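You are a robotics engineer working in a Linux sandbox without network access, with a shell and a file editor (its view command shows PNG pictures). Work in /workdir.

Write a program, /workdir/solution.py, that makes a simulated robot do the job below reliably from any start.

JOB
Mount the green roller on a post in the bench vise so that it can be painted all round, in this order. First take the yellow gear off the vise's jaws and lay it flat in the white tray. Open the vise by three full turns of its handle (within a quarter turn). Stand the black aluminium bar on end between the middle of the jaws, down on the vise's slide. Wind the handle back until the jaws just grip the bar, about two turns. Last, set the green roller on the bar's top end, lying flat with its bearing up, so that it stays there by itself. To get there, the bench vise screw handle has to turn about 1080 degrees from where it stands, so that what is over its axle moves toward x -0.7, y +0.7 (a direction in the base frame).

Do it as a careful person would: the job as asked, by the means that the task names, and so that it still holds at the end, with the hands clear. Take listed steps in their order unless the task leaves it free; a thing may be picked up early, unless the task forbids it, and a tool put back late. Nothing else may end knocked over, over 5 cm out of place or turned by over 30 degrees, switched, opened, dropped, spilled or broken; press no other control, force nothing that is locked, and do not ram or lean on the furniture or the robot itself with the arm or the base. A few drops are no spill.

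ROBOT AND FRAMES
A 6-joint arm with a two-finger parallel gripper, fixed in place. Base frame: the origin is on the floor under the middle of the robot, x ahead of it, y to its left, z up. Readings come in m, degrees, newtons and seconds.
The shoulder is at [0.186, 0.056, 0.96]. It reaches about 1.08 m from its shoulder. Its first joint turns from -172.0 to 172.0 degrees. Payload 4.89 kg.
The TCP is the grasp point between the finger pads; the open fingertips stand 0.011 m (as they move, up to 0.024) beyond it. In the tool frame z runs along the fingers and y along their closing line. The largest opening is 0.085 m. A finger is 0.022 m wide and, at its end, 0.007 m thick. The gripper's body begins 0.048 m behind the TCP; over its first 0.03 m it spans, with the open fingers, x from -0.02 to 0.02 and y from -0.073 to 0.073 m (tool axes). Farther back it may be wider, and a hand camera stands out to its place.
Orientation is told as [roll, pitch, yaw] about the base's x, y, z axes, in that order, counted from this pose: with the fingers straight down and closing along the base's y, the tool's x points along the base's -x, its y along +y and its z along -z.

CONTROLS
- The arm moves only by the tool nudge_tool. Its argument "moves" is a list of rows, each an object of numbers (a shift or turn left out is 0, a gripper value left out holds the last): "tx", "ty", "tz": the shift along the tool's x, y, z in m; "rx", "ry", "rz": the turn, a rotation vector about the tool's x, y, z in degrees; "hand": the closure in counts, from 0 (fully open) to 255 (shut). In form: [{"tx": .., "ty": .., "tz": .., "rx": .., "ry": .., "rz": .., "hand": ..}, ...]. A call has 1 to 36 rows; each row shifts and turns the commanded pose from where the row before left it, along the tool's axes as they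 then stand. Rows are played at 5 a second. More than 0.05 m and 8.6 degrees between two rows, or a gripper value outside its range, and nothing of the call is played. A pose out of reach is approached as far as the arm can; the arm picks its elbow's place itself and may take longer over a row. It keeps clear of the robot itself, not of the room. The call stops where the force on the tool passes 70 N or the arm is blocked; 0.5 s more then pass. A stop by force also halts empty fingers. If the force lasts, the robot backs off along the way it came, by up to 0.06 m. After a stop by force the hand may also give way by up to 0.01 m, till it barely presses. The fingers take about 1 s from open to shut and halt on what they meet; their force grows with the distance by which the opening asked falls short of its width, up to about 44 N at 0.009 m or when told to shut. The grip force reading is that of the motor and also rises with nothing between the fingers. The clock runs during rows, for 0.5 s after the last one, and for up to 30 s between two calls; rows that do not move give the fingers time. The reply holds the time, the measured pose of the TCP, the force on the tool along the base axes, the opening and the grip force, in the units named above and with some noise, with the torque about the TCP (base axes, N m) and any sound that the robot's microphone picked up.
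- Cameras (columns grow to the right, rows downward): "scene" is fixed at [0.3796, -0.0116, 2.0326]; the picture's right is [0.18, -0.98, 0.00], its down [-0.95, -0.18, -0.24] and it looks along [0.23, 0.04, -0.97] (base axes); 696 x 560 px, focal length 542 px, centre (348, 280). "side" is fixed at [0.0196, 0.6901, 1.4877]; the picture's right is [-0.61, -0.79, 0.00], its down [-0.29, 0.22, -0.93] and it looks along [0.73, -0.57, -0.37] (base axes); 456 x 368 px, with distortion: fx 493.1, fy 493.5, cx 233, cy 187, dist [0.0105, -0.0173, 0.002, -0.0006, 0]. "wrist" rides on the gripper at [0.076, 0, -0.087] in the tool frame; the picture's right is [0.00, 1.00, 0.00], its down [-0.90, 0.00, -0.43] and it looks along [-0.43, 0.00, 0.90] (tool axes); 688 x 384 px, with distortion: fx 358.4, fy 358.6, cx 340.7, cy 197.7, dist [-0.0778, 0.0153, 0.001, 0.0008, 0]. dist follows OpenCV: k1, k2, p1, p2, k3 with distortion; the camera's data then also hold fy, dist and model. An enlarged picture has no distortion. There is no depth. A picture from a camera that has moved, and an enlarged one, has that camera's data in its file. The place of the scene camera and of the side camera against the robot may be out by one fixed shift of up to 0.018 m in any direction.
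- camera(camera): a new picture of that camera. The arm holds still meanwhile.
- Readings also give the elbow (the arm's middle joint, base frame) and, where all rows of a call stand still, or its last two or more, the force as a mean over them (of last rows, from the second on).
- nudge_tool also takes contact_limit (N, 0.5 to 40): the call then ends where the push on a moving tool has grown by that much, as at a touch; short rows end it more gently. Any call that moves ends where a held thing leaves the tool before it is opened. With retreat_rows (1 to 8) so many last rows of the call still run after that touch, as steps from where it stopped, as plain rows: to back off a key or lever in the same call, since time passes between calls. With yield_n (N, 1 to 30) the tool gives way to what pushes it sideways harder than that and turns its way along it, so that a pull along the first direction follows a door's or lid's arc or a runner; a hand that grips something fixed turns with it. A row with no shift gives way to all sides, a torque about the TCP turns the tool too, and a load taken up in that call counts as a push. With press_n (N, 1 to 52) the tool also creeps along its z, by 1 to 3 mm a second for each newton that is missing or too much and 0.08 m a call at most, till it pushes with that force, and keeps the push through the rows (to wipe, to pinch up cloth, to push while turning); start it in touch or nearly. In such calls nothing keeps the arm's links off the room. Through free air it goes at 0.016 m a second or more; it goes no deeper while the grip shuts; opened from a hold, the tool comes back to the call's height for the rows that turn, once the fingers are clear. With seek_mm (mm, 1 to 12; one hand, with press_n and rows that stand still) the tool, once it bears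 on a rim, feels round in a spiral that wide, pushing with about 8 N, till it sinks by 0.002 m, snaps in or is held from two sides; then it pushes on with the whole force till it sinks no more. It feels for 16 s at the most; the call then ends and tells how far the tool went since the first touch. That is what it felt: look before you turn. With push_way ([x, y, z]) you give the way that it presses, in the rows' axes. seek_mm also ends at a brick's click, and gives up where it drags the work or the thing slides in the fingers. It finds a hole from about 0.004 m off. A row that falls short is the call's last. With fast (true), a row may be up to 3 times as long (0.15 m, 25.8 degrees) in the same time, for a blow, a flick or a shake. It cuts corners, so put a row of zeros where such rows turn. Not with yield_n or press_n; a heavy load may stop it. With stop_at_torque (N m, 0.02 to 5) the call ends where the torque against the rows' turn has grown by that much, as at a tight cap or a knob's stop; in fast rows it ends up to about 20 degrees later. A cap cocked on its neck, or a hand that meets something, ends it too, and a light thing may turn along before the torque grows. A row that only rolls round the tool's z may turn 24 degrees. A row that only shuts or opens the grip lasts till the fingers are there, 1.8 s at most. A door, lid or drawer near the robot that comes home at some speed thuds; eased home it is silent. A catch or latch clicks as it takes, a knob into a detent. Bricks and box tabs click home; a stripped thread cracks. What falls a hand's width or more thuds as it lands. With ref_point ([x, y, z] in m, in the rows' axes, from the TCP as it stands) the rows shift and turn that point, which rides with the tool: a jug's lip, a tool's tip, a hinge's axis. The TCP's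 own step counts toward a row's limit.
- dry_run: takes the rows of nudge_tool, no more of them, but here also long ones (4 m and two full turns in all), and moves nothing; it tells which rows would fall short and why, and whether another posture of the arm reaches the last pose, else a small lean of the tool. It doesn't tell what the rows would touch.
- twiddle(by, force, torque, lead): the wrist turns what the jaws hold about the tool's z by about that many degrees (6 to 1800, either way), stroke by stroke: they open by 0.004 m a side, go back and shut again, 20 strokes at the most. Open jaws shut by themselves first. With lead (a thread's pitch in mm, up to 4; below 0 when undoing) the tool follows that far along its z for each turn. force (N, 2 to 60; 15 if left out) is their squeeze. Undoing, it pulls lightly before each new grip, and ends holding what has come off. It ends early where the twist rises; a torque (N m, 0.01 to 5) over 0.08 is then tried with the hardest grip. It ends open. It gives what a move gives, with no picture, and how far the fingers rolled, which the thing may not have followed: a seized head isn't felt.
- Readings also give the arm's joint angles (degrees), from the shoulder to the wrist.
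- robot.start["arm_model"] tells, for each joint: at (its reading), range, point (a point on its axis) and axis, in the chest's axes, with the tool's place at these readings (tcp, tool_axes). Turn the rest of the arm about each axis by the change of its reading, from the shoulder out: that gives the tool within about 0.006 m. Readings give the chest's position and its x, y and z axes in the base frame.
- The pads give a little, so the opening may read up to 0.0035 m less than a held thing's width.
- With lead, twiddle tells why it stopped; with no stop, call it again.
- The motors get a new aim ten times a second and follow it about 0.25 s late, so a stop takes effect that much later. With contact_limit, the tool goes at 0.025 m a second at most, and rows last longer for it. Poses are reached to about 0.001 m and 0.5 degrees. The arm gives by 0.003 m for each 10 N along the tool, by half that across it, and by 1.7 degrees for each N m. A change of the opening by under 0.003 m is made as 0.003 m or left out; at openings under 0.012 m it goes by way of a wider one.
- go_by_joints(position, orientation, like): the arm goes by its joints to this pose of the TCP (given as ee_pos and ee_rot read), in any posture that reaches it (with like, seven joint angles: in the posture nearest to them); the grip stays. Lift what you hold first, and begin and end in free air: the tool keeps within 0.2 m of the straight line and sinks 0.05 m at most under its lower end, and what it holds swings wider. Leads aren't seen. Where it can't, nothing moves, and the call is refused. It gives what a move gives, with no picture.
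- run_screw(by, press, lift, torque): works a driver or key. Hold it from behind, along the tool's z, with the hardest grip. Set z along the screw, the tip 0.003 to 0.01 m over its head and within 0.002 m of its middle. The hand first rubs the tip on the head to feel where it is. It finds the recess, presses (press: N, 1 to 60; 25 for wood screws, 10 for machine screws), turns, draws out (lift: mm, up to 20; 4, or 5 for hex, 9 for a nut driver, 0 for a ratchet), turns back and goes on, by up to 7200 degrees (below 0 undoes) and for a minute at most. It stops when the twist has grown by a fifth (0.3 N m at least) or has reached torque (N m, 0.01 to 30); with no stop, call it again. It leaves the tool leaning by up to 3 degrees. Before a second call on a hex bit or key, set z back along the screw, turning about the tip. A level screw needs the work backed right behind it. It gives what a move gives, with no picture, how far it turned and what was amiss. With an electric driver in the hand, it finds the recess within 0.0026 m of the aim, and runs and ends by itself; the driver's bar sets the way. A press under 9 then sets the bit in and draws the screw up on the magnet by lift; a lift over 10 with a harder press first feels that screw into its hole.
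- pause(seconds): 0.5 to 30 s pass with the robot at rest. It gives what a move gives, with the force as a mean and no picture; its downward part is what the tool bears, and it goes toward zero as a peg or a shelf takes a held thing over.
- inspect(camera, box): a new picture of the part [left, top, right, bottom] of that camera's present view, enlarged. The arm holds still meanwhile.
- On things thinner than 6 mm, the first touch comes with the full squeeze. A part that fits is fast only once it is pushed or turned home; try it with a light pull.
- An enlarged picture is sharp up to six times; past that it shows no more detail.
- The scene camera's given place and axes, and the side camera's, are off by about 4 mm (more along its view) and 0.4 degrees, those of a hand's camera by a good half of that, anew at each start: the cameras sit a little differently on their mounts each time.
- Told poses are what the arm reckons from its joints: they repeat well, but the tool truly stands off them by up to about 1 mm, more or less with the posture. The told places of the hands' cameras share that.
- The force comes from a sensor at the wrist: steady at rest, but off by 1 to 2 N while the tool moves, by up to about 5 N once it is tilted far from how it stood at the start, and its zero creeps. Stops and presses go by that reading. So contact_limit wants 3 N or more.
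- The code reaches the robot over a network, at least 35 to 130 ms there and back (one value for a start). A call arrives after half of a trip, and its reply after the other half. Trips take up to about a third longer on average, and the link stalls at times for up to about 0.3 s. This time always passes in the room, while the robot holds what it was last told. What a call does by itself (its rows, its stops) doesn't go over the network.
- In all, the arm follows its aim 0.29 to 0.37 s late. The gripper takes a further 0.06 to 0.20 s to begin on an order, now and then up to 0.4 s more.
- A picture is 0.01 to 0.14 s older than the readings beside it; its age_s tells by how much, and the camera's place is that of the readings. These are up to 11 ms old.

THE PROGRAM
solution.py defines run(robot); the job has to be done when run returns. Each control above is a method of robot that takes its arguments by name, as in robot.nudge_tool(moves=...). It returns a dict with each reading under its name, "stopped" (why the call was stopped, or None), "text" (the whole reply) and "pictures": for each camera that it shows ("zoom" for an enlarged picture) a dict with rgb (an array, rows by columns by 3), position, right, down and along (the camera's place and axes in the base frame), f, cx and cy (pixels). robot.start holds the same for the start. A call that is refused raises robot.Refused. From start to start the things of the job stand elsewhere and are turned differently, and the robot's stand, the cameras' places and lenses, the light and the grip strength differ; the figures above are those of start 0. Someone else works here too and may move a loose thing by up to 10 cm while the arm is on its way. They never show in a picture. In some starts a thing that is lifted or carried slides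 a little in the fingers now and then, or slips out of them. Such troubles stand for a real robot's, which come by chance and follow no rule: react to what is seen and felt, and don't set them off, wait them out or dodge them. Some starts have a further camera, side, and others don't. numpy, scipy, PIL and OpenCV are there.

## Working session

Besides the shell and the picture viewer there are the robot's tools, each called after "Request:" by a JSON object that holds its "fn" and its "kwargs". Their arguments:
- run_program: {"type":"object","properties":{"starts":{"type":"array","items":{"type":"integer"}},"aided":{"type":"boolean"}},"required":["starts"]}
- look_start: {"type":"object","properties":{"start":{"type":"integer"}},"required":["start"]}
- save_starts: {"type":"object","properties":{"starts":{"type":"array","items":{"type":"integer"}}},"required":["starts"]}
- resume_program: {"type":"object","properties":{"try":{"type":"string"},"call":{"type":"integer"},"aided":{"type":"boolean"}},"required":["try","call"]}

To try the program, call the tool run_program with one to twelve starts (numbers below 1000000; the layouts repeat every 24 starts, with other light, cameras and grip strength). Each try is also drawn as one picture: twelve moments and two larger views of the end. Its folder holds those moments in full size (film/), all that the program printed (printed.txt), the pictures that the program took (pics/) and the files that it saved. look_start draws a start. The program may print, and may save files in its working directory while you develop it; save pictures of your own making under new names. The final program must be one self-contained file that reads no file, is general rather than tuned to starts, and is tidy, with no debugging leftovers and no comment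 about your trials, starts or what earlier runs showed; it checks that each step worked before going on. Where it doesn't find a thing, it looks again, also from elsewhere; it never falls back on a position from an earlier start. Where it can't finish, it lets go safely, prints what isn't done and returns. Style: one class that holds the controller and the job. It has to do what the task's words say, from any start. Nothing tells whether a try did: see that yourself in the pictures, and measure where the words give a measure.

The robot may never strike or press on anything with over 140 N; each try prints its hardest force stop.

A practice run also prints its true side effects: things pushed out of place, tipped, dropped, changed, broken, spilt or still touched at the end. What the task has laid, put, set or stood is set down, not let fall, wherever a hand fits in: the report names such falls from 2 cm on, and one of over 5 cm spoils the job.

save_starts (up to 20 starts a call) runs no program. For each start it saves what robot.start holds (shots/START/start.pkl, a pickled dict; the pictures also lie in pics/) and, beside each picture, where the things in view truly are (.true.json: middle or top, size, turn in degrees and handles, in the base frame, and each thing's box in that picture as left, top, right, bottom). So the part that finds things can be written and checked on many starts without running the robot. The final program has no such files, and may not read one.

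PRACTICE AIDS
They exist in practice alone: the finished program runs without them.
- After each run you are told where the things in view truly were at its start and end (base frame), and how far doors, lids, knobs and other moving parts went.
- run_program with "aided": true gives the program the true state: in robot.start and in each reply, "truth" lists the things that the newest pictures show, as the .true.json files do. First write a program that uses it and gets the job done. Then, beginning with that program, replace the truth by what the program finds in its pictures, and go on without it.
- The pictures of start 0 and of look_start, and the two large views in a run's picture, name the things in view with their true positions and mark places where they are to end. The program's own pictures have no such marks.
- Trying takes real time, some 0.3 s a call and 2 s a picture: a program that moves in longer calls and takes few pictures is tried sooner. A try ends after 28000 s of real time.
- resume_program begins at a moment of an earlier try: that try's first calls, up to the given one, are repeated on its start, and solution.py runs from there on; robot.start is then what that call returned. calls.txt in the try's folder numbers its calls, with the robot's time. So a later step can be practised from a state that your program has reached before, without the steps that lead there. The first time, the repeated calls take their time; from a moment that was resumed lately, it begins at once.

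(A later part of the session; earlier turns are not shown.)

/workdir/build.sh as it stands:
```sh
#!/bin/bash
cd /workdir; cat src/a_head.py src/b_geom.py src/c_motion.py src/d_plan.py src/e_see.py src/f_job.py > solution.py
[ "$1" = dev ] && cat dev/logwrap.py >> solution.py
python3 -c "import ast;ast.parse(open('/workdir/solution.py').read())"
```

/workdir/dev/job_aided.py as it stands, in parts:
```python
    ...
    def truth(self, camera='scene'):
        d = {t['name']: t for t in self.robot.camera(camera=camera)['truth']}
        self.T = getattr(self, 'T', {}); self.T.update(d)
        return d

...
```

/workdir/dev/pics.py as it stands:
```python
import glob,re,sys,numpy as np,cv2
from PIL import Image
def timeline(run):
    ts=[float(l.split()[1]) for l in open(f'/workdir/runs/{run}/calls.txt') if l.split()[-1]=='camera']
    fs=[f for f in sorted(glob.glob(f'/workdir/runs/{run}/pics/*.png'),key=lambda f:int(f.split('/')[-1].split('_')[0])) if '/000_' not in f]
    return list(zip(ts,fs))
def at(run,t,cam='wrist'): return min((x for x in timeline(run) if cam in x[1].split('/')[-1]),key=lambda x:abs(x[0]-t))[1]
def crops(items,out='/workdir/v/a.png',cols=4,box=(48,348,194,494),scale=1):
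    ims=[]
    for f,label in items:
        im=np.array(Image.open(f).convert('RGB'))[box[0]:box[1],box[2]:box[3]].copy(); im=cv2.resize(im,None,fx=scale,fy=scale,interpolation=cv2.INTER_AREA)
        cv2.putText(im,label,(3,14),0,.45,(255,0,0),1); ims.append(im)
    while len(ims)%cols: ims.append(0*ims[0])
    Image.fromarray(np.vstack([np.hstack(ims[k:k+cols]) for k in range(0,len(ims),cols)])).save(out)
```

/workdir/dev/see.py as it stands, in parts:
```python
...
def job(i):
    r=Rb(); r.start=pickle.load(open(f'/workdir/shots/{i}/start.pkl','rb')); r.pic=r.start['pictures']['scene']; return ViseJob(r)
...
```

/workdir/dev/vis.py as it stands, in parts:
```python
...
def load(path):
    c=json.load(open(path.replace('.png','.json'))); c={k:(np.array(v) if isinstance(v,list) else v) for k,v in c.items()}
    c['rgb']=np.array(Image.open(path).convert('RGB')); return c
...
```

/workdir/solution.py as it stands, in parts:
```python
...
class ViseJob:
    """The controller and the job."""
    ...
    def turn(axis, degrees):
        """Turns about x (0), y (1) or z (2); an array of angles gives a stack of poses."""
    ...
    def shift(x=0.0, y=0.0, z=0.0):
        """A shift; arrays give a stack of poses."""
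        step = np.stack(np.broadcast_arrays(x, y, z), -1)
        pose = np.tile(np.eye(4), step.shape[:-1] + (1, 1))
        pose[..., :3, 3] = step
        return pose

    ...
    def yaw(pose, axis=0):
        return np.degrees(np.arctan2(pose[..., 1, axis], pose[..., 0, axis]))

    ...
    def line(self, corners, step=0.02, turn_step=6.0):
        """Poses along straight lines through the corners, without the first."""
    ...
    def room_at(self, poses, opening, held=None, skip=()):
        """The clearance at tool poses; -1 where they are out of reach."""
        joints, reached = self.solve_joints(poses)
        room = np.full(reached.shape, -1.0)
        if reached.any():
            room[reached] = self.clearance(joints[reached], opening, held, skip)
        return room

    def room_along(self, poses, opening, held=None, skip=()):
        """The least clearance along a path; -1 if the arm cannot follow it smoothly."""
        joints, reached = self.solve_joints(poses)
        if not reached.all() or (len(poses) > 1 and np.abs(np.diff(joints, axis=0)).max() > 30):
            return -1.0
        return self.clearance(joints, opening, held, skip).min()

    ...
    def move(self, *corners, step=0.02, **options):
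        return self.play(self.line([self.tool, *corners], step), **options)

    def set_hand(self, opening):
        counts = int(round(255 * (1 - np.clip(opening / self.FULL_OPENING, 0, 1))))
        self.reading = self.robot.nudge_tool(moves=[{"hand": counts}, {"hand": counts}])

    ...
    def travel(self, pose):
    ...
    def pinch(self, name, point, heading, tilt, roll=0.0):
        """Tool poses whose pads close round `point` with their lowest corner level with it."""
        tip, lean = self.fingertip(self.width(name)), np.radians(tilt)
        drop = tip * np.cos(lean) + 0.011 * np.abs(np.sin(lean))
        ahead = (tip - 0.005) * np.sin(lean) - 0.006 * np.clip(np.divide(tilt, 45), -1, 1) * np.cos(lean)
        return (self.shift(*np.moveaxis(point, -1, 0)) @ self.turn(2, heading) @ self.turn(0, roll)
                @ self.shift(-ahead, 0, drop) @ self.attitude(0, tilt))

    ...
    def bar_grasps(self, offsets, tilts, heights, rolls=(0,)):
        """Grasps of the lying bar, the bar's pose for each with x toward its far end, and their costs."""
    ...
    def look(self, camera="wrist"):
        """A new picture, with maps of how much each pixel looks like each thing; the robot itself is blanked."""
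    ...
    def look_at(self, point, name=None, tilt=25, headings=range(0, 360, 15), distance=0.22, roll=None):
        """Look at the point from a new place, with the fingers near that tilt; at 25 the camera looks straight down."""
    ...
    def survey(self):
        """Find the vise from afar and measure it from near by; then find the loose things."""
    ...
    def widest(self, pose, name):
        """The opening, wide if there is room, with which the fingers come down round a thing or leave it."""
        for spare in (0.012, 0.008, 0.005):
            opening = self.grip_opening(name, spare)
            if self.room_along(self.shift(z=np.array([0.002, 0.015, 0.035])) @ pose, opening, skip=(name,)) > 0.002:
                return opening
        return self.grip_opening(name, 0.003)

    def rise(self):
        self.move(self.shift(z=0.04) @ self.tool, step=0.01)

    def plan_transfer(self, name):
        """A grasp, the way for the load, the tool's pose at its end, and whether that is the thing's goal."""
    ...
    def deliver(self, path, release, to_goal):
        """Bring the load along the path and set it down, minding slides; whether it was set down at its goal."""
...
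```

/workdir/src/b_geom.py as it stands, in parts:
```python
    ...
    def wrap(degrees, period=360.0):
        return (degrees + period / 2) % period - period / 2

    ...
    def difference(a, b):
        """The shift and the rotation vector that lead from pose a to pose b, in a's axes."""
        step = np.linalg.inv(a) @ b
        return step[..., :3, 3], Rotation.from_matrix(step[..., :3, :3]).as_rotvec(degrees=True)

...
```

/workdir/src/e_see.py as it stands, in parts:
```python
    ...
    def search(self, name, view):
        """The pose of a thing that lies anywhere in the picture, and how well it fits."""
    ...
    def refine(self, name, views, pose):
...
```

```bash
cd /workdir && grep -n "bar" runs/031_start128/log.txt | cut -c1-200 | head -40; python3 - <<'E'
import sys; sys.path.insert(0,'dev')
from pics import *
for t,f in timeline('031_start128'): print(t,f.split('/')[-1],end='; ')
E
```

```text
5: #1 [0] search bar -> (P[-629.6   75.9  895. ] y-0 t0.0, 0.653)  (0.5s)
36:     #43 [115] look_at [-0.6296  0.0759  0.895 ] bar -> wrist tool P[-586.7    2.8  971.1] y120 t58.1 (0.1s)
37:     #43 [115] search bar -> (P[-601.    50.1  899. ] y-179 t0.0, 0.1754)  (0.4s)
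38:     #44 [115] search bar -> (P[-247.9   39.6  895. ] y5 t0.0, 0.3849)  (0.6s)
39:     #46 [119] look_at [-0.2479  0.0396  0.895 ] bar -> wrist tool P[-255.2   11.  1002.3] y75 t24.8 (0.0s)
40:     #46 [119] search bar -> (P[-247.8   51.2  895. ] y5 t0.0, 0.5398)  (0.5s)
41:   #46 [119] find bar -> P[-247.8   51.2  895. ] y5 t0.0  (1.7s)
42:   #46 [119] plan_transfer bar -> (P[-292.3   41.8  913.1] y-172 t19.8, arr(10, 4, 4), P[-344.5   -9.4  913.1] y-172 t19.8, False)  (0.3s)
43:     #49 [130] refine bar P[-247.8   51.2  895. ] y5 t0.0 -> (P[-247.8   45.1  895. ] y5 t0.0, 0.3338)  (0.2s)
44:     #49 [130] search bar -> (P[-248.4   52.   895. ] y5 t0.0, 0.4004)  (0.5s)
45:   #49 [130] has_moved bar -> True  (0.7s)
46:     #52 [135] look_at [-0.2478  0.0512  0.895 ] bar -> wrist tool P[-218.4   51.9 1064.7] y-180 t25.0 (0.1s)
47:     #52 [135] search bar -> (P[-247.8   51.4  895. ] y5 t0.0, 0.5882)  (0.5s)
48:   #52 [135] find bar -> P[-247.8   51.4  895. ] y5 t0.0  (0.5s)
49:   #52 [135] plan_transfer bar -> (P[-292.3   42.   913.1] y-172 t19.8, arr(10, 4, 4), P[-344.5   -9.4  913.1] y-172 t19.8, False)  (0.3s)
50: #56 [143] take bar -> (arr(10, 4, 4), P[-344.5   -9.4  913.1] y-172 t19.8, False) grip [-48.5   1.6   6.6] load P[-247.2   50.9  896.1] y5 t0.3 gap 0.0200 28.7N (3.5s)
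54:     #64 [155] look_at [-0.2996  0.0003  0.8959] bar -> wrist tool P[-270.7   -7.6 1004.8] y165 t25.1 (0.0s)
55:     #64 [155] search bar -> (P[-300.3   -0.7  895. ] y6 t0.0, 0.9062)  (0.4s)
56:   #64 [155] find bar -> P[-300.3   -0.7  895. ] y6 t0.0  (0.5s)
57:   #64 [155] plan_transfer bar -> (P[-344.    -5.2  912.3] y6 t10.0, arr(33, 4, 4), P[  14.   -17.3 1068.9] y-90 t80.0, True)  (0.1s)
58:     #67 [164] refine bar P[-300.3   -0.7  895. ] y6 t0.0 -> (P[-300.   -1.  895.] y6 t0.0, 0.9411)  (0.1s)
59:   #67 [164] has_moved bar -> False  (0.1s)
60: #69 [168] take bar -> (arr(33, 4, 4), P[  14.   -17.3 1068.9] y-90 t80.0, True) grip [40.3 -0.  24.6] load P[-300.2   -0.4  895.7] y6 t0.2 gap 0.0200 28.7N (0.8s)
66:   #80 [192] look_at (0.014, 0, 1.042) bar -5 (82, 90, 98, 262, 270, 278) -> wrist tool P[  21.7  -57.7 1203.9] y-82 t5.1 (0.0s)
68: #80 [192] bar_stands -> True post [0.0152 0.0033 1.085 ] (0.1s)
86:   #105 [254] look_at (0.009778, 0, 1.042) bar -5 (82, 90, 98, 262, 270, 278) -> wrist tool P[   5.   -29.  1150.7] y-98 t5.3 (0.2s)
88: #105 [254] bar_stands -> True post [0.0088 0.0033 1.085 ] (0.2s)
0.1 001_scene.png; 5.8 004_wrist.png; 10.3 006_wrist.png; 14.5 009_wrist.png; 20.6 012_wrist.png; 26.1 015_wrist.png; 35.5 019_wrist.png; 47.6 025_wrist.png; 59.2 034_wrist.png; 59.3 035_wrist.png; 64.4 038_wrist.png; 105.9 054_wrist.png; 115.3 058_wrist.png; 115.8 059_scene.png; 119.3 061_wrist.png; 129.8 066_wrist.png; 135.1 069_wrist.png; 155.0 084_wrist.png; 163.7 088_wrist.png; 176.4 094_wrist.png; 192.4 103_wrist.png; 254.3 133_wrist.png; 258.0 135_wrist.png; 261.2 138_wrist.png; 272.8 144_wrist.png; 277.4 147_wrist.png; 283.9 152_wrist.png; 
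```

```bash
cd /workdir && grep -n "bar" runs/029_start106/log.txt | cut -c1-200 | head -40
```

```text
5: #1 [0] search bar -> (P[-381.7   50.2  895. ] y14 t0.0, 0.5517)  (1.2s)
36:     #43 [125] look_at [-0.3817  0.0502  0.895 ] bar -> wrist tool P[-353.9   42.4 1065. ] y165 t25.0 (0.1s)
37:     #43 [125] search bar -> (P[-378.3   47.6  895. ] y15 t0.0, 0.643)  (1.1s)
38:   #43 [125] find bar -> P[-378.3   47.6  895. ] y15 t0.0  (1.1s)
39:   #43 [125] plan_transfer bar -> (P[-421.1   33.2  913.6] y-163 t16.5, arr(6, 4, 4), P[-422.8  -14.5  913.6] y-163 t16.5, False)  (0.4s)
40:     #46 [130] refine bar P[-378.3   47.6  895. ] y15 t0.0 -> (P[-424.8   37.2  895. ] y28 t0.0, 0.04226)  (0.3s)
41:   #46 [130] has_moved bar -> True  (0.4s)
42:     #49 [136] look_at [-0.3783  0.0476  0.895 ] bar -> wrist tool P[-352.5   32.4 1004.7] y150 t25.0 (0.1s)
43:     #49 [136] search bar -> (P[-325.4   -6.6  895. ] y15 t0.0, 0.8467)  (1.1s)
44:     #51 [139] look_at [-0.3254 -0.0066  0.895 ] bar -> wrist tool P[-299.4  -21.8 1003.2] y150 t25.2 (0.1s)
45:     #51 [139] search bar -> (P[-325.3   -7.2  895. ] y15 t0.0, 0.823)  (1.1s)
46:   #51 [139] find bar -> P[-325.3   -7.2  895. ] y15 t0.0  (2.4s)
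47:   #51 [139] plan_transfer bar -> (P[-283.     4.5  912.3] y-165 t10.0, arr(30, 4, 4), P[  14.   -17.3 1068.9] y-90 t80.0, True)  (0.2s)
48:     #54 [144] refine bar P[-325.3   -7.2  895. ] y15 t0.0 -> (P[-326.1   -7.3  895. ] y15 t0.0, 0.9149)  (0.3s)
49:   #54 [144] has_moved bar -> False  (0.3s)
50: #56 [149] take bar -> (arr(30, 4, 4), P[  14.   -17.3 1068.9] y-90 t80.0, True) grip [40.3 -0.  24.6] load P[-325.2   -7.3  895.6] y15 t0.2 gap 0.0200 28.7N (4.8s)
57:     #68 [175] look_at [-0.31   -0.0096  0.8932] bar -> wrist tool P[-281.1   -1.7 1002.1] y-165 t24.7 (0.1s)
58:     #68 [175] search bar -> (P[-312.3  -10.6  895. ] y15 t0.0, 0.8477)  (1.0s)
59:   #68 [175] find bar -> P[-312.3  -10.6  895. ] y15 t0.0  (1.0s)
60:   #68 [175] plan_transfer bar -> (P[-354.7  -22.1  912.3] y15 t10.0, arr(35, 4, 4), P[  14.   -17.3 1068.9] y-90 t80.0, True)  (0.2s)
61:     #71 [184] refine bar P[-312.3  -10.6  895. ] y15 t0.0 -> (P[-312.1  -10.7  895. ] y15 t0.0, 0.8907)  (0.3s)
62:   #71 [184] has_moved bar -> False  (0.3s)
63: #73 [188] take bar -> (arr(35, 4, 4), P[  14.   -17.3 1068.9] y-90 t80.0, True) grip [40.3  0.  24.6] load P[-312.8  -10.6  895.2] y15 t0.2 gap 0.0200 29.1N (1.5s)
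67:     #80 [200] look_at [-0.2336 -0.0072  0.885 ] bar -> wrist tool P[-259.1  -22.8  994.5] y30 t24.8 (0.1s)
68:     #80 [200] search bar -> (P[-294.5   49.4  895. ] y166 t0.0, 0.372)  (1.0s)
69:     #81 [200] search bar -> (P[-146.5   84.6  895. ] y-1 t0.0, 0)  (0.8s)
70:     #83 [205] look_at [-0.02   0.1    0.885] bar -> wrist tool P[ -20.3  100.6 1057.1] y75 t15.2 (0.1s)
71:     #83 [205] search bar -> (P[-304.3   58.7  895. ] y-13 t0.0, 0.5857)  (0.7s)
72:     #85 [209] look_at [-0.3043  0.0587  0.895 ] bar -> wrist tool P[-305.    28.5 1003.6] y90 t25.0 (0.1s)
73:     #85 [209] search bar -> (P[-293.6   56.3  895. ] y166 t0.0, 0.5613)  (1.0s)
74:   #85 [209] find bar -> P[-293.6   56.3  895. ] y166 t0.0  (3.8s)
75:   #85 [209] plan_transfer bar -> (P[-245.    41.   913.6] y168 t16.5, arr(8, 4, 4), P[-251.3  -15.3  913.6] y168 t16.5, False)  (0.4s)
76:     #89 [222] refine bar P[-293.6   56.3  895. ] y166 t0.0 -> (P[-293.1   56.9  895. ] y166 t0.0, 0.491)  (0.3s)
77:   #89 [222] has_moved bar -> False  (0.3s)
78: #91 [226] take bar -> (arr(8, 4, 4), P[-251.3  -15.3  913.6] y168 t16.5, False) grip [44.3  0.9 31.4] load P[-293.4   56.2  895. ] y166 t0.3 gap 0.0200 28.5N (4.5s)
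82:     #99 [238] look_at [-0.3004 -0.0002  0.8952] bar -> wrist tool P[-271.7   -7.3 1064. ] y165 t25.1 (0.1s)
83:     #99 [238] search bar -> (P[-300.7   -1.6  895. ] y166 t0.0, 0.7806)  (1.2s)
84:   #99 [238] find bar -> P[-300.7   -1.6  895. ] y166 t0.0  (1.3s)
85:   #99 [238] plan_transfer bar -> (P[-258.2  -12.5  912.3] y166 t10.0, arr(35, 4, 4), P[  14.   -17.3 1068.9] y-90 t80.0, True)  (0.2s)
86:     #102 [242] refine bar P[-300.7   -1.6  895. ] y166 t0.0 -> (P[-300.9   -1.5  895. ] y166 t0.0, 0.9068)  (0.3s)
```

```bash
cd /workdir && python3 - <<'E'
from PIL import Image
import numpy as np
p='runs/031_start128/pics/'
ims=[np.array(Image.open(p+f).convert('RGB')) for f in ('058_wrist.png','061_wrist.png','066_wrist.png','069_wrist.png')]
Image.fromarray(np.vstack([np.hstack(ims[:2]),np.hstack(ims[2:])])).save('v/a.png')
E
```

```text
(no output)
```

View /workdir/v/a.png

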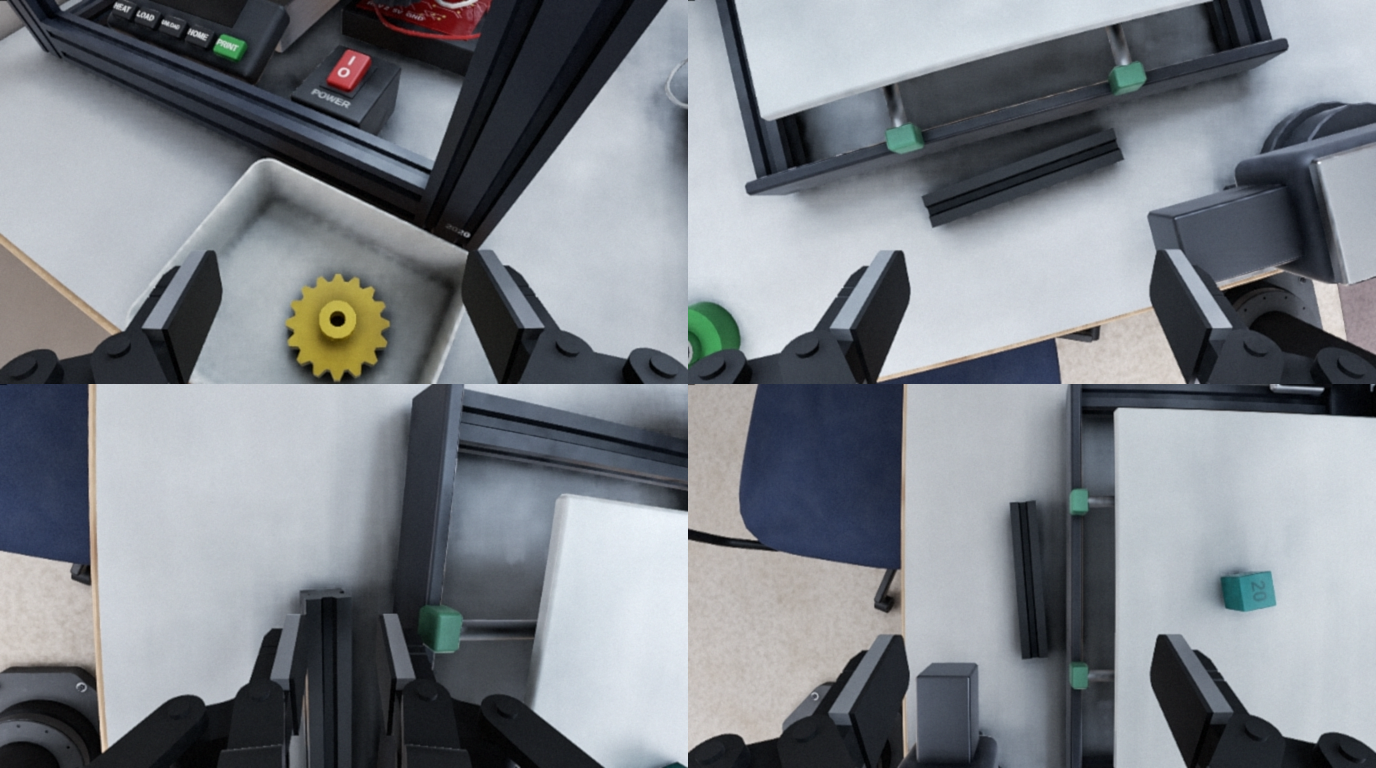

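```bash
cd /workdir && cat > dev/barcollect.py <<'E'


# ---- development: gather labelled views of the bar near the printer
def run(robot):
    import pickle, traceback
    data = []
    class Spy:
        pic = None; truth = {}
        def __getattr__(s, k):
            v = getattr(robot, k)
            if k == 'camera':
                def call(**kw):
                    r = v(**kw); Spy.pic = r['pictures'][kw['camera']]
                    t = r.get('truth') or []
                    t = t['things'] if isinstance(t, dict) else t
                    Spy.truth.update({x['name']: x for x in t})
                    return r
                return call
            return v
    j = ViseJob(Spy())
    def true_bar():
        t = Spy.truth['profile offcut']
        return np.linalg.inv(j.vise) @ j.shift(*t['centre'][:2], .895) @ j.turn(2, t['yaw'])
    def note(kind):
        r = {k: v for k, v in j.reading.items() if k not in ('pictures', 'truth')}
        data.append(dict(kind=kind, pic=Spy.pic, reading=r, vise=j.vise, mounts=dict(j.mounts), things=dict(j.things), bar=true_bar()))
    def round_of_looks(n):
        j.things['bar'] = true_bar()
        for k in range(n):
            p = j.things['bar'][:3, 3] + (0, -0.06 * (k % 3 == 2), 0)
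            j.look_at(p, 'bar', headings=[h % 360 for h in range(60 * k, 60 * k + 91, 15)]); note('look')
            j.things['bar'] = true_bar()
        try:
            grasp = j.plan_transfer('bar')[0]
        except RuntimeError as e:
            print('no plan', j.things['bar'][:2, 3], j.yaw(j.things['bar'])); return
        j.set_hand(j.widest(grasp, 'bar')); j.travel(j.shift(z=.035) @ grasp); j.look(); note('above')
    def push(y_goal):
        bar = j.things['bar']; x, y = bar[:2, 3]
        half = 0.01 / abs(np.cos(np.radians(j.yaw(bar)))) + .01
        for heading in (180, 0, 165, 15, 195, -15):
            a, b = (j.pinch('bar', np.array([x, yy, j.BENCH_Z + .006]), heading, 0) for yy in (y - half - .01, y_goal - half + .003))
            if j.room_along(j.line([j.shift(z=.05) @ a, a, b]), 0.0, skip=('bar', 'bench')) > .001: break
        else: print('no push'); return
        j.set_hand(0); j.travel(j.shift(z=.05) @ a); j.move(a, contact_limit=6); j.move(b, contact_limit=6); j.move(j.shift(y=-.01) @ j.tool); j.rise()
        j.look('scene')
    try:
        j.survey(); j.look('scene')
        if true_bar()[1, 3] < .035:
            j.things['bar'] = true_bar(); push(.051)
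        round_of_looks(6)
        j.rise(); push(j.things['bar'][1, 3] + .007); round_of_looks(4)
    except Exception: print(traceback.format_exc()[-600:])
    pickle.dump(data, open('bars.pkl', 'wb')); print(len(data), [(d['bar'][:2, 3] * 1000).round().tolist() for d in (data[0], data[-1])])
E
./build.sh && cat dev/barcollect.py >> solution.py; grep -n "truth" dev/droptest.py | head
```

```text
7:    state = dict(job=None, armed=False, left=dict(DROPS), last=None, truth={})
21:                    print(f"\nDROP {name} row {r}/{n}", end=' ', file=out, flush=True); state['last'] = name; state['truth'].pop(KEY[name], None)
24:                for t in reply.get('truth') or []: state['truth'][t['name']] = t
42:        t = state['truth'].get(KEY[name])
```

Request:
{"fn": "run_program", "kwargs": {"starts": [113,106,8,9,23,17], "aided": true}}

```text
start 113: the program ran to its end; ended at 94 s after 39 calls; force stops 0; side effects: none; picture: runs/032_start113/film.png
truly, at the start (base frame, m): printed gear middle [0.22, -0.75, 1.051], turned -180.0 degrees; flake tray top [0.83, -0.755, 0.889], turned -90.0 degrees; bench vise screw handle middle [0.137, -0.745, 0.927], turned to 360.0 degrees (shut -1080.0, open 5400.0); profile offcut middle [0.461, -0.72, 0.895], turned -6.0 degrees; printed roller middle [0.71, -0.75, 0.893], turned -180.0 degrees
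truly, at the end (base frame, m): printed gear middle [0.22, -0.75, 1.051], turned -180.0 degrees; flake tray top [0.83, -0.755, 0.889], turned -90.0 degrees; bench vise screw handle middle [0.137, -0.745, 0.927], turned to 360.0 degrees (shut -1080.0, open 5400.0); profile offcut middle [0.461, -0.733, 0.895], turned -4.0 degrees; printed roller middle [0.71, -0.75, 0.893], turned -180.0 degrees; test cube middle [0.465, -0.925, 0.973], turned -170.0 degrees; bench vise jaw middle [0.244, -0.745, 0.965], slid to 0.004 (shut -0.012, open 0.06); green-trim printer bed middle [0.465, -0.955, 0.954], slid to -0.0 (shut -0.02, open 0.12); green-trim printer print head middle [0.495, -0.984, 1.103], slid to 0.0 (shut -0.08, open 0.14); green-trim printer gantry middle [0.516, -1.006, 1.1], slid to -0.0 (shut -0.09, open 0.095); second printed roller bearing middle [0.71, -0.75, 0.904], slid to 0.0 (shut 0.0, open 0.006); green-trim printer feed tube middle [0.593, -0.943, 1.244]; green-trim printer head cable middle [0.544, -1.079, 1.102]; green-trim printer power switch middle [0.276, -1.095, 0.96], turned to -12.0 degrees (shut -12.0, open 12.0); green-trim printer unload button middle [0.425, -1.017, 1.296], slid to -0.0 (shut 0.0, open 0.003); green-trim printer load button middle [0.452, -1.017, 1.296], slid to -0.0 (shut 0.0, open 0.003)
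truly, parts that move: bench vise screw handle turns from -1080 (shut) to 5400 (open) degrees: 360 at the start, 360 to 360 on the way, 360 at the end; bench vise jaw slides from -12 (shut) to 60 (open) mm: 4 at the start, 4 to 4 on the way, 4 at the end; green-trim printer print button slides from 0 (shut) to 3 (open) mm: -0 at the start, -0 to -0 on the way, -0 at the end; green-trim printer home button slides from 0 (shut) to 3 (open) mm: -0 at the start, -0 to -0 on the way, -0 at the end; green-trim printer unload button slides from 0 (shut) to 3 (open) mm: -0 at the start, -0 to -0 on the way, -0 at the end; green-trim printer print head slides from -80 (shut) to 140 (open) mm: 0 at the start, 0 to 0 on the way, 0 at the end; green-trim printer load button slides from 0 (shut) to 3 (open) mm: -0 at the start, -0 to -0 on the way, -0 at the end; green-trim printer heat button slides from 0 (shut) to 3 (open) mm: -0 at the start, -0 to -0 on the way, -0 at the end
no push
no plan [-0.23642901 -0.02564634] 175.18483508450618
no plan [-0.23669782 -0.01264912] 177.18483508450618
10 [[-236.0, -26.0], [-237.0, -13.0]]

start 106: the program ran to its end; ended at 76 s after 32 calls; force stops 0; side effects: none; picture: runs/032_start106/film.png
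truly, at the start (base frame, m): printed gear middle [0.445, 0.615, 1.051], turned -45.0 degrees; flake tray top [0.017, 1.05, 0.889], turned 45.0 degrees; bench vise screw handle middle [0.501, 0.553, 0.927], turned to 360.0 degrees (shut -1080.0, open 5400.0); profile offcut middle [0.205, 0.916, 0.895], turned 149.0 degrees; printed roller middle [0.099, 0.962, 0.893], turned -45.0 degrees
truly, at the end (base frame, m): printed gear middle [0.445, 0.615, 1.051], turned -45.0 degrees; flake tray top [0.017, 1.05, 0.889], turned 45.0 degrees; bench vise screw handle middle [0.501, 0.553, 0.927], turned to 360.0 degrees (shut -1080.0, open 5400.0); profile offcut middle [0.205, 0.916, 0.895], turned 149.0 degrees; printed roller middle [0.099, 0.962, 0.893], turned -45.0 degrees; test cube middle [0.396, 0.912, 0.973], turned -35.0 degrees; green-trim printer print head middle [0.416, 0.975, 1.103], slid to 0.0 (shut -0.08, open 0.14); green-trim printer bed middle [0.417, 0.934, 0.954], slid to -0.0 (shut -0.02, open 0.12); green-trim printer gantry middle [0.417, 1.005, 1.1], slid to -0.0 (shut -0.09, open 0.095); second printed roller bearing middle [0.099, 0.962, 0.904], slid to 0.0 (shut 0.0, open 0.006); green-trim printer feed tube middle [0.318, 1.016, 1.244]; green-trim printer head cable middle [0.449, 1.077, 1.102]; bench vise jaw middle [0.425, 0.629, 0.965], slid to 0.004 (shut -0.012, open 0.06); flake tray middle [0.017, 1.05, 0.905], turned 45.0 degrees; green-trim printer heat button middle [0.451, 0.987, 1.296], slid to -0.0 (shut 0.0, open 0.003); green-trim printer load button middle [0.47, 0.968, 1.296], slid to -0.0 (shut 0.0, open 0.003)
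truly, parts that move: bench vise screw handle turns from -1080 (shut) to 5400 (open) degrees: 360 at the start, 360 to 360 on the way, 360 at the end; bench vise jaw slides from -12 (shut) to 60 (open) mm: 4 at the start, 4 to 4 on the way, 4 at the end; green-trim printer print button slides from 0 (shut) to 3 (open) mm: -0 at the start, -0 to -0 on the way, -0 at the end; green-trim printer home button slides from 0 (shut) to 3 (open) mm: -0 at the start, -0 to -0 on the way, -0 at the end; green-trim printer unload button slides from 0 (shut) to 3 (open) mm: -0 at the start, -0 to -0 on the way, -0 at the end; green-trim printer print head slides from -80 (shut) to 140 (open) mm: 0 at the start, 0 to 0 on the way, 0 at the end; green-trim printer load button slides from 0 (shut) to 3 (open) mm: -0 at the start, -0 to -0 on the way, -0 at the end; green-trim printer heat button slides from 0 (shut) to 3 (open) mm: -0 at the start, -0 to -0 on the way, -0 at the end
no plan [-0.37884913  0.04749315] -165.9626891582957
no push
no plan [-0.37884913  0.04749315] -165.9626891582957
10 [[-379.0, 47.0], [-379.0, 47.0]]

start 8: the program ran to its end; ended at 69 s after 31 calls; force stops 0; side effects: none; picture: runs/032_start8/film.png
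truly, at the start (base frame, m): printed gear middle [0.55, 0.32, 1.051], turned -90.0 degrees; flake tray top [0.555, 0.93, 0.889], turned 0.0 degrees; bench vise screw handle middle [0.545, 0.236, 0.927], turned to 360.0 degrees (shut -1080.0, open 5400.0); profile offcut middle [0.597, 0.571, 0.895], turned 94.0 degrees; bench vise jaws top [0.545, 0.317, 0.977], turned -90.0 degrees; printed roller middle [0.55, 0.81, 0.893], turned -90.0 degrees
truly, at the end (base frame, m): printed gear middle [0.55, 0.32, 1.051], turned -90.0 degrees; flake tray top [0.555, 0.93, 0.889], turned 0.0 degrees; bench vise screw handle middle [0.545, 0.236, 0.927], turned to 360.0 degrees (shut -1080.0, open 5400.0); profile offcut middle [0.597, 0.571, 0.895], turned 94.0 degrees; bench vise jaws top [0.545, 0.317, 0.977], turned -90.0 degrees; printed roller middle [0.55, 0.81, 0.893], turned -90.0 degrees; test cube middle [0.725, 0.565, 0.973], turned -80.0 degrees; green-trim printer bed middle [0.755, 0.565, 0.954], slid to -0.0 (shut -0.02, open 0.12); green-trim printer print head middle [0.784, 0.595, 1.103], slid to 0.0 (shut -0.08, open 0.14); green-trim printer gantry middle [0.806, 0.615, 1.1], slid to -0.0 (shut -0.09, open 0.095); bench vise jaw middle [0.545, 0.344, 0.965], slid to 0.004 (shut -0.012, open 0.06); green-trim printer feed tube middle [0.743, 0.693, 1.244]; green-trim printer head cable middle [0.879, 0.644, 1.102]; green-trim printer load button middle [0.817, 0.552, 1.296], slid to -0.0 (shut 0.0, open 0.003); green-trim printer unload button middle [0.817, 0.525, 1.296], slid to -0.0 (shut 0.0, open 0.003); green-trim printer heat button middle [0.817, 0.579, 1.296], slid to -0.0 (shut 0.0, open 0.003)
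truly, parts that move: bench vise screw handle turns from -1080 (shut) to 5400 (open) degrees: 360 at the start, 360 to 360 on the way, 360 at the end; bench vise jaw slides from -12 (shut) to 60 (open) mm: 4 at the start, 4 to 4 on the way, 4 at the end; green-trim printer print button slides from 0 (shut) to 3 (open) mm: -0 at the start, -0 to -0 on the way, -0 at the end; green-trim printer home button slides from 0 (shut) to 3 (open) mm: -0 at the start, -0 to -0 on the way, -0 at the end; green-trim printer unload button slides from 0 (shut) to 3 (open) mm: -0 at the start, -0 to -0 on the way, -0 at the end; green-trim printer print head slides from -80 (shut) to 140 (open) mm: 0 at the start, 0 to 0 on the way, 0 at the end; green-trim printer load button slides from 0 (shut) to 3 (open) mm: -0 at the start, -0 to -0 on the way, -0 at the end; green-trim printer heat button slides from 0 (shut) to 3 (open) mm: -0 at the start, -0 to -0 on the way, -0 at the end
no plan [-0.24957675  0.05074532] -175.91987495723004
no push
no plan [-0.24957675  0.05074532] -175.91987495723004
10 [[-250.0, 51.0], [-250.0, 51.0]]

start 9: the program ran to its end; ended at 105 s after 40 calls; force stops 0; side effects: none; picture: runs/032_start9/film.png
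truly, at the start (base frame, m): printed gear middle [0.544, -0.445, 1.051], turned -135.0 degrees; flake tray top [1.0, -0.006, 0.889], turned 134.0 degrees; bench vise screw handle middle [0.482, -0.501, 0.927], turned to 360.0 degrees (shut -1080.0, open 5400.0); profile offcut middle [0.833, -0.222, 0.895], turned -145.0 degrees; bench vise jaws top [0.539, -0.444, 0.977], turned -135.0 degrees; printed roller middle [0.891, -0.099, 0.893], turned -135.0 degrees
truly, at the end (base frame, m): printed gear middle [0.544, -0.445, 1.051], turned -135.0 degrees; flake tray top [1.0, -0.006, 0.889], turned 134.0 degrees; bench vise screw handle middle [0.482, -0.501, 0.927], turned to 360.0 degrees (shut -1080.0, open 5400.0); profile offcut middle [0.789, -0.153, 0.895], turned -143.0 degrees; printed roller middle [0.891, -0.099, 0.893], turned -135.0 degrees; second printed roller bearing middle [0.891, -0.099, 0.904], slid to 0.0 (shut 0.0, open 0.006); test cube middle [0.841, -0.396, 0.973], turned -125.0 degrees; green-trim printer bed middle [0.863, -0.417, 0.954], slid to -0.0 (shut -0.02, open 0.12); green-trim printer print head middle [0.904, -0.416, 1.103], slid to 0.0 (shut -0.08, open 0.14); green-trim printer gantry middle [0.934, -0.417, 1.1], slid to -0.0 (shut -0.09, open 0.095); flake tray middle [1.0, -0.006, 0.905], turned 134.0 degrees; green-trim printer feed tube middle [0.945, -0.318, 1.244]; bench vise jaw middle [0.558, -0.425, 0.965], slid to 0.004 (shut -0.012, open 0.06); green-trim printer head cable middle [1.006, -0.449, 1.102]; cube printer right levelling wheel middle [1.16, -0.12, 0.961], turned to 180.0 degrees (shut 0.0, open 270.0); green-trim printer heat button middle [0.916, -0.451, 1.296], slid to -0.0 (shut 0.0, open 0.003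)
truly, parts that move: bench vise screw handle turns from -1080 (shut) to 5400 (open) degrees: 360 at the start, 360 to 360 on the way, 360 at the end; bench vise jaw slides from -12 (shut) to 60 (open) mm: 4 at the start, 4 to 4 on the way, 4 at the end; green-trim printer print button slides from 0 (shut) to 3 (open) mm: -0 at the start, -0 to -0 on the way, -0 at the end; green-trim printer home button slides from 0 (shut) to 3 (open) mm: -0 at the start, -0 to -0 on the way, -0 at the end; green-trim printer unload button slides from 0 (shut) to 3 (open) mm: -0 at the start, -0 to -0 on the way, -0 at the end; green-trim printer print head slides from -80 (shut) to 140 (open) mm: 0 at the start, 0 to 0 on the way, 0 at the end; green-trim printer load button slides from 0 (shut) to 3 (open) mm: -0 at the start, -0 to -0 on the way, -0 at the end; green-trim printer heat button slides from 0 (shut) to 3 (open) mm: -0 at the start, -0 to -0 on the way, -0 at the end
no plan [-0.35921453  0.05078299] -9.718295232606266
no plan [-0.37649913 -0.02920602] -7.718295232606268
10 [[-359.0, 51.0], [-376.0, -29.0]]

start 23: the program ran to its end; ended at 99 s after 39 calls; force stops 0; side effects: none; picture: runs/032_start23/film.png
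truly, at the start (base frame, m): printed gear middle [0.37, -0.5, 1.051], turned 180.0 degrees; flake tray top [0.98, -0.505, 0.889], turned -90.0 degrees; bench vise screw handle middle [0.286, -0.495, 0.927], turned to 360.0 degrees (shut -1080.0, open 5400.0); profile offcut middle [0.645, -0.533, 0.895], turned 8.0 degrees; bench vise jaws top [0.367, -0.495, 0.977], turned 180.0 degrees; printed roller middle [0.86, -0.5, 0.893], turned 180.0 degrees
truly, at the end (base frame, m): printed gear middle [0.37, -0.5, 1.051], turned 180.0 degrees; flake tray top [0.98, -0.505, 0.889], turned -90.0 degrees; bench vise screw handle middle [0.286, -0.495, 0.927], turned to 360.0 degrees (shut -1080.0, open 5400.0); profile offcut middle [0.645, -0.546, 0.895], turned 5.0 degrees; bench vise jaws top [0.367, -0.495, 0.977], turned 180.0 degrees; printed roller middle [0.86, -0.5, 0.893], turned 180.0 degrees; test cube middle [0.615, -0.675, 0.973], turned -170.0 degrees; green-trim printer print head middle [0.645, -0.734, 1.103], slid to 0.0 (shut -0.08, open 0.14); green-trim printer bed middle [0.615, -0.705, 0.954], slid to -0.0 (shut -0.02, open 0.12); green-trim printer gantry middle [0.665, -0.756, 1.1], slid to -0.0 (shut -0.09, open 0.095); bench vise jaw middle [0.394, -0.495, 0.965], slid to 0.004 (shut -0.012, open 0.06); green-trim printer feed tube middle [0.743, -0.693, 1.244]; green-trim printer head cable middle [0.693, -0.829, 1.102]; second printed roller bearing middle [0.86, -0.5, 0.904], slid to 0.0 (shut 0.0, open 0.006); green-trim printer heat button middle [0.629, -0.767, 1.296], slid to -0.0 (shut 0.0, open 0.003); green-trim printer load button middle [0.602, -0.767, 1.296], slid to -0.0 (shut 0.0, open 0.003)
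truly, parts that move: bench vise screw handle turns from -1080 (shut) to 5400 (open) degrees: 360 at the start, 360 to 360 on the way, 360 at the end; bench vise jaw slides from -12 (shut) to 60 (open) mm: 4 at the start, 4 to 4 on the way, 4 at the end; green-trim printer print button slides from 0 (shut) to 3 (open) mm: -0 at the start, -0 to -0 on the way, -0 at the end; green-trim printer home button slides from 0 (shut) to 3 (open) mm: -0 at the start, -0 to -0 on the way, -0 at the end; green-trim printer unload button slides from 0 (shut) to 3 (open) mm: -0 at the start, -0 to -0 on the way, -0 at the end; green-trim printer print head slides from -80 (shut) to 140 (open) mm: 0 at the start, 0 to 0 on the way, 0 at the end; green-trim printer load button slides from 0 (shut) to 3 (open) mm: -0 at the start, -0 to -0 on the way, -0 at the end; green-trim printer heat button slides from 0 (shut) to 3 (open) mm: -0 at the start, -0 to -0 on the way, -0 at the end
no plan [-0.27210806  0.03761627] -171.84808061184293
no plan [-0.27214253  0.05061623] -174.84808061184293
10 [[-272.0, 38.0], [-272.0, 51.0]]

start 17: the program ran to its end; ended at 85 s after 39 calls; force stops 0; side effects: none; picture: runs/032_start17/film.png
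truly, at the start (base frame, m): printed gear middle [0.22, -0.75, 1.051], turned -180.0 degrees; flake tray top [0.83, -0.755, 0.889], turned -90.0 degrees; bench vise screw handle middle [0.137, -0.745, 0.927], turned to 360.0 degrees (shut -1080.0, open 5400.0); profile offcut middle [0.461, -0.72, 0.895], turned -6.0 degrees; printed roller middle [0.71, -0.75, 0.893], turned -180.0 degrees
truly, at the end (base frame, m): printed gear middle [0.22, -0.75, 1.051], turned -180.0 degrees; flake tray top [0.83, -0.755, 0.889], turned -90.0 degrees; bench vise screw handle middle [0.137, -0.745, 0.927], turned to 360.0 degrees (shut -1080.0, open 5400.0); profile offcut middle [0.461, -0.733, 0.895], turned -3.0 degrees; printed roller middle [0.71, -0.75, 0.893], turned -180.0 degrees; bench vise jaw middle [0.244, -0.745, 0.965], slid to 0.004 (shut -0.012, open 0.06); test cube middle [0.465, -0.925, 0.973], turned -170.0 degrees; green-trim printer bed middle [0.465, -0.955, 0.954], slid to -0.0 (shut -0.02, open 0.12); green-trim printer print head middle [0.495, -0.984, 1.103], slid to 0.0 (shut -0.08, open 0.14); green-trim printer gantry middle [0.516, -1.006, 1.1], slid to -0.0 (shut -0.09, open 0.095); green-trim printer feed tube middle [0.593, -0.943, 1.244]; second printed roller bearing middle [0.71, -0.75, 0.904], slid to 0.0 (shut 0.0, open 0.006); green-trim printer unload button middle [0.425, -1.017, 1.296], slid to -0.0 (shut 0.0, open 0.003); green-trim printer head cable middle [0.544, -1.079, 1.102]; green-trim printer load button middle [0.452, -1.017, 1.296], slid to -0.0 (shut 0.0, open 0.003); green-trim printer home button middle [0.398, -1.017, 1.296], slid to -0.0 (shut 0.0, open 0.003)
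truly, parts that move: bench vise screw handle turns from -1080 (shut) to 5400 (open) degrees: 360 at the start, 360 to 360 on the way, 360 at the end; bench vise jaw slides from -12 (shut) to 60 (open) mm: 4 at the start, 4 to 4 on the way, 4 at the end; green-trim printer print button slides from 0 (shut) to 3 (open) mm: -0 at the start, -0 to -0 on the way, -0 at the end; green-trim printer home button slides from 0 (shut) to 3 (open) mm: -0 at the start, -0 to -0 on the way, -0 at the end; green-trim printer unload button slides from 0 (shut) to 3 (open) mm: -0 at the start, -0 to -0 on the way, -0 at the end; green-trim printer print head slides from -80 (shut) to 140 (open) mm: 0 at the start, 0 to 0 on the way, 0 at the end; green-trim printer load button slides from 0 (shut) to 3 (open) mm: -0 at the start, -0 to -0 on the way, -0 at the end; green-trim printer heat button slides from 0 (shut) to 3 (open) mm: -0 at the start, -0 to -0 on the way, -0 at the end
no push
no plan [-0.23743816 -0.02472545] 174.09313791285314
no plan [-0.23745929 -0.01172547] 177.09313791285314
10 [[-237.0, -25.0], [-237.0, -12.0]]
```

```bash
cd /workdir && cat > dev/barbench.py <<'E'
import sys; sys.path.insert(0,'/workdir/dev')
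from see import *
def cases(pattern='03[2-9]'):
    for f in sorted(glob.glob(f'/workdir/runs/{pattern}_start*/bars.pkl')):
        i=int(f.split('start')[1].split('/')[0])
        for k,d in enumerate(pickle.load(open(f,'rb'))):
            j=job(i%24); j.vise=d['vise']; j.mounts=d['mounts']; j.things=dict(d['things']); j.reading=d['reading']; j.robot.pic=d['pic']
            yield f.split('/')[3],k,j,j.look(),d
if __name__=='__main__':
    last=None
    for run,k,j,v,d in cases(*sys.argv[1:2]):
        if run!=last: print('\n'+run,end=' '); last=run
        if d['kind']=='look': p,q=j.search('bar',v)
        else: p,q=j.refine('bar',[v],d['bar'])
        if p is None: print('none',end=' | '); continue
        m,s=j.difference(d['bar'],p); s=j.wrap(s[2],180)
        print(f"{'A' if d['kind']!='look' else ''}y{1000*d['bar'][1,3]:.0f} q{q:.2f} {1000*m[0]:.1f},{1000*m[1]:.1f},{s:.1f}",end=' | ')
E
python3 dev/barbench.py
```

```text
032_start106 y47 q0.67 -0.6,0.4,0.7 | y47 q0.66 -0.6,0.0,0.7 | y47 q0.60 -0.4,-0.1,0.5 | y47 q0.63 -0.5,-0.2,0.6 | y47 q0.53 -0.8,-0.3,0.8 | y47 q0.63 -0.4,-0.3,0.7 | y47 q0.61 -0.8,0.3,0.6 | y47 q0.67 -0.9,-0.1,0.6 | y47 q0.55 -0.2,-0.3,0.6 | y47 q0.62 -0.5,-0.4,0.6 | 
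032_start113 y-26 q0.85 0.4,0.2,-0.8 | y-26 q0.85 0.5,0.1,-0.8 | y-26 q0.82 -0.0,2.3,-0.8 | y-26 q0.86 0.8,2.0,-0.8 | y-26 q0.80 0.1,2.0,-0.8 | y-26 q0.78 -1.1,0.8,-0.9 | y-13 q0.71 -0.1,-0.5,-0.3 | y-13 q0.70 0.3,-0.1,-0.4 | y-13 q0.77 -0.3,2.6,-0.5 | y-13 q0.77 0.7,1.7,-0.4 | 
032_start17 y-25 q0.88 0.3,0.7,0.1 | y-25 q0.88 0.1,0.8,0.1 | y-25 q0.90 -0.1,0.0,-0.0 | y-25 q0.91 -0.4,-0.0,0.1 | y-25 q0.90 0.3,-0.1,0.1 | y-25 q0.88 0.8,0.7,0.1 | y-12 q0.79 0.1,0.3,0.2 | y-12 q0.81 -0.0,0.4,0.2 | y-12 q0.85 0.1,-0.4,0.2 | y-12 q0.83 -0.3,-0.2,0.2 | 
032_start23 y38 q0.79 -0.6,-0.0,-0.1 | y38 q0.77 -0.6,0.2,-0.1 | y38 q0.73 -0.7,0.1,-0.2 | y38 q0.77 -0.5,-0.3,-0.2 | y38 q0.67 -0.5,-0.1,0.2 | y38 q0.71 -0.2,-0.2,0.1 | y51 q0.55 -0.3,-0.1,-0.2 | y51 q0.51 -0.2,0.1,-0.2 | y51 q0.46 -0.2,-0.2,-0.3 | y51 q0.54 -0.5,-0.2,-0.3 | 
032_start8 y51 q0.54 -1.3,-1.2,0.3 | y51 q0.53 -1.7,-1.0,0.6 | y51 q0.48 -1.3,-0.8,0.7 | y51 q0.58 -1.5,-0.7,0.5 | y51 q0.45 -1.3,-0.5,0.8 | y51 q0.46 -1.2,-1.3,0.8 | y51 q0.53 -1.7,-1.1,0.5 | y51 q0.53 -1.8,-0.6,0.5 | y51 q0.48 -1.3,-1.1,0.6 | y51 q0.57 -1.6,-0.8,0.4 | 
032_start9 y51 q0.62 0.3,-0.6,0.5 | y51 q0.60 0.2,-1.0,0.4 | y51 q0.60 0.2,-0.9,0.6 | y51 q0.66 0.5,-1.0,0.5 | y51 q0.49 0.6,-0.6,0.6 | y51 q0.51 -0.2,-0.2,0.1 | y-29 q0.77 0.6,-0.3,0.5 | y-29 q0.73 0.4,-0.8,0.5 | y-29 q0.86 0.4,-0.9,0.5 | y-29 q0.81 0.7,-0.9,0.5 | 
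```

```bash
cd /workdir && cat dev/plans.py; cat dev/both.sh
```

```text
import sys; sys.path.insert(0,'/workdir/dev')
from see import *
part=int(sys.argv[1]); NEW=list(ViseJob.FIXTURES); OLD=[f for f in NEW if f[1][2] not in (1.05,1.17)]
for i in range(part,24,2):
    out=[]
    for fx in (OLD,NEW):
        j=job(i); j.FIXTURES=fx; T,th=truth(i); j.vise=T; j.things=dict(th); res=[]
        def tr(name):
            try:
                g,path,r,d=j.plan_transfer(name); j2=j.FIXTURES; j.FIXTURES=[f for f in NEW if f not in OLD]; th2=j.things; j.things={}; sp=j.SLIDING_PARTS; j.SLIDING_PARTS=[]
                c=j.clearance(j.solve_joints(np.concatenate([[g],path,[r]]))[0],.04,skip=('handle',)).min(); j.FIXTURES=j2; j.things=th2; j.SLIDING_PARTS=sp
                res.append(f"{name}:{'ok' if d else 'aside'}({1000*c:.0f})")
            except RuntimeError: res.append(name+':FAIL')
        tr('gear'); j.things['gear']=j.things['tray']@j.shift(z=.004); j.handle_angle=1080; tr('bar')
        j.handle_angle=330; j.things['bar']=j.standing_bar(90); j.post=np.array([.01,0,1.085]); tr('roller')
        out.append(' '.join(res))
    print(i,' || '.join(out),flush=True)
#!/bin/bash
cd /workdir; export OMP_NUM_THREADS=1 OPENBLAS_NUM_THREADS=1; s=$1; shift
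python3 $s 0 "$@" > v/o0.txt 2>&1 & python3 $s 1 "$@" > v/o1.txt 2>&1; wait; cat v/o0.txt v/o1.txt
```

```bash
cd /workdir && python3 - <<'E'
s=open('dev/barcollect.py').read()
a=s.index("    def push(y_goal):"); b=s.index("    pickle.dump")
s=s[:a]+'''    def lay(x, y, yaw):
        bar = true_bar(); goal = j.shift(x, y, .895) @ j.turn(2, j.yaw(bar) + j.wrap(yaw - j.yaw(bar), 180))
        j.things['bar'] = goal
        grasps, _, take = j.bar_grasps((0.0, 0.025, 0.048), (-30, -15, 0, 15, 30, 45), (0.003, 0.008, 0.012), (-20, -13, -7, 0, 7, 13, 20))
        j.things['bar'] = bar
        for k in np.argsort(take)[:min(60, np.isfinite(take).sum())]:
            g = bar @ np.linalg.inv(goal) @ grasps[k]; track = j.shift(z=.004) @ j.line([g, grasps[k]], .008)
            if j.room_along(track, .02, ('bar', np.linalg.inv(g) @ bar)) > .0002 and j.room_at((j.shift(z=.035) @ g)[None], .03)[0] > 0: break
        else: print('cannot lay', x, y, yaw); return False
        j.set_hand(j.widest(g, 'bar')); j.travel(j.shift(z=.035) @ g); j.move(g, step=.005, contact_limit=8); j.set_hand(0)
        j.held = 'bar', np.linalg.inv(g) @ bar; j.deliver(track, grasps[k], False); j.look_at(goal[:3, 3], 'bar'); return True
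    try:
        j.survey(); j.look('scene'); j.handle_angle = 1080
        for target in ((-.205, .052, -6), (-.26, .057, 0), (-.33, .056, 4), (-.20, .045, -18)):
            j.look_at(true_bar()[:3, 3], 'bar')
            if lay(*target): round_of_looks(5); j.rise()
    except Exception: print(traceback.format_exc()[-600:])
'''+s[b:]
s=s.replace("[(d['bar'][:2, 3] * 1000).round().tolist() for d in (data[0], data[-1])]","sorted({tuple((d['bar'][:2, 3] * 200).round() * 5) for d in data})")
open('dev/barcollect.py','w').write(s)
E
./build.sh && cat dev/barcollect.py >> solution.py
```

```text
(no output)
```

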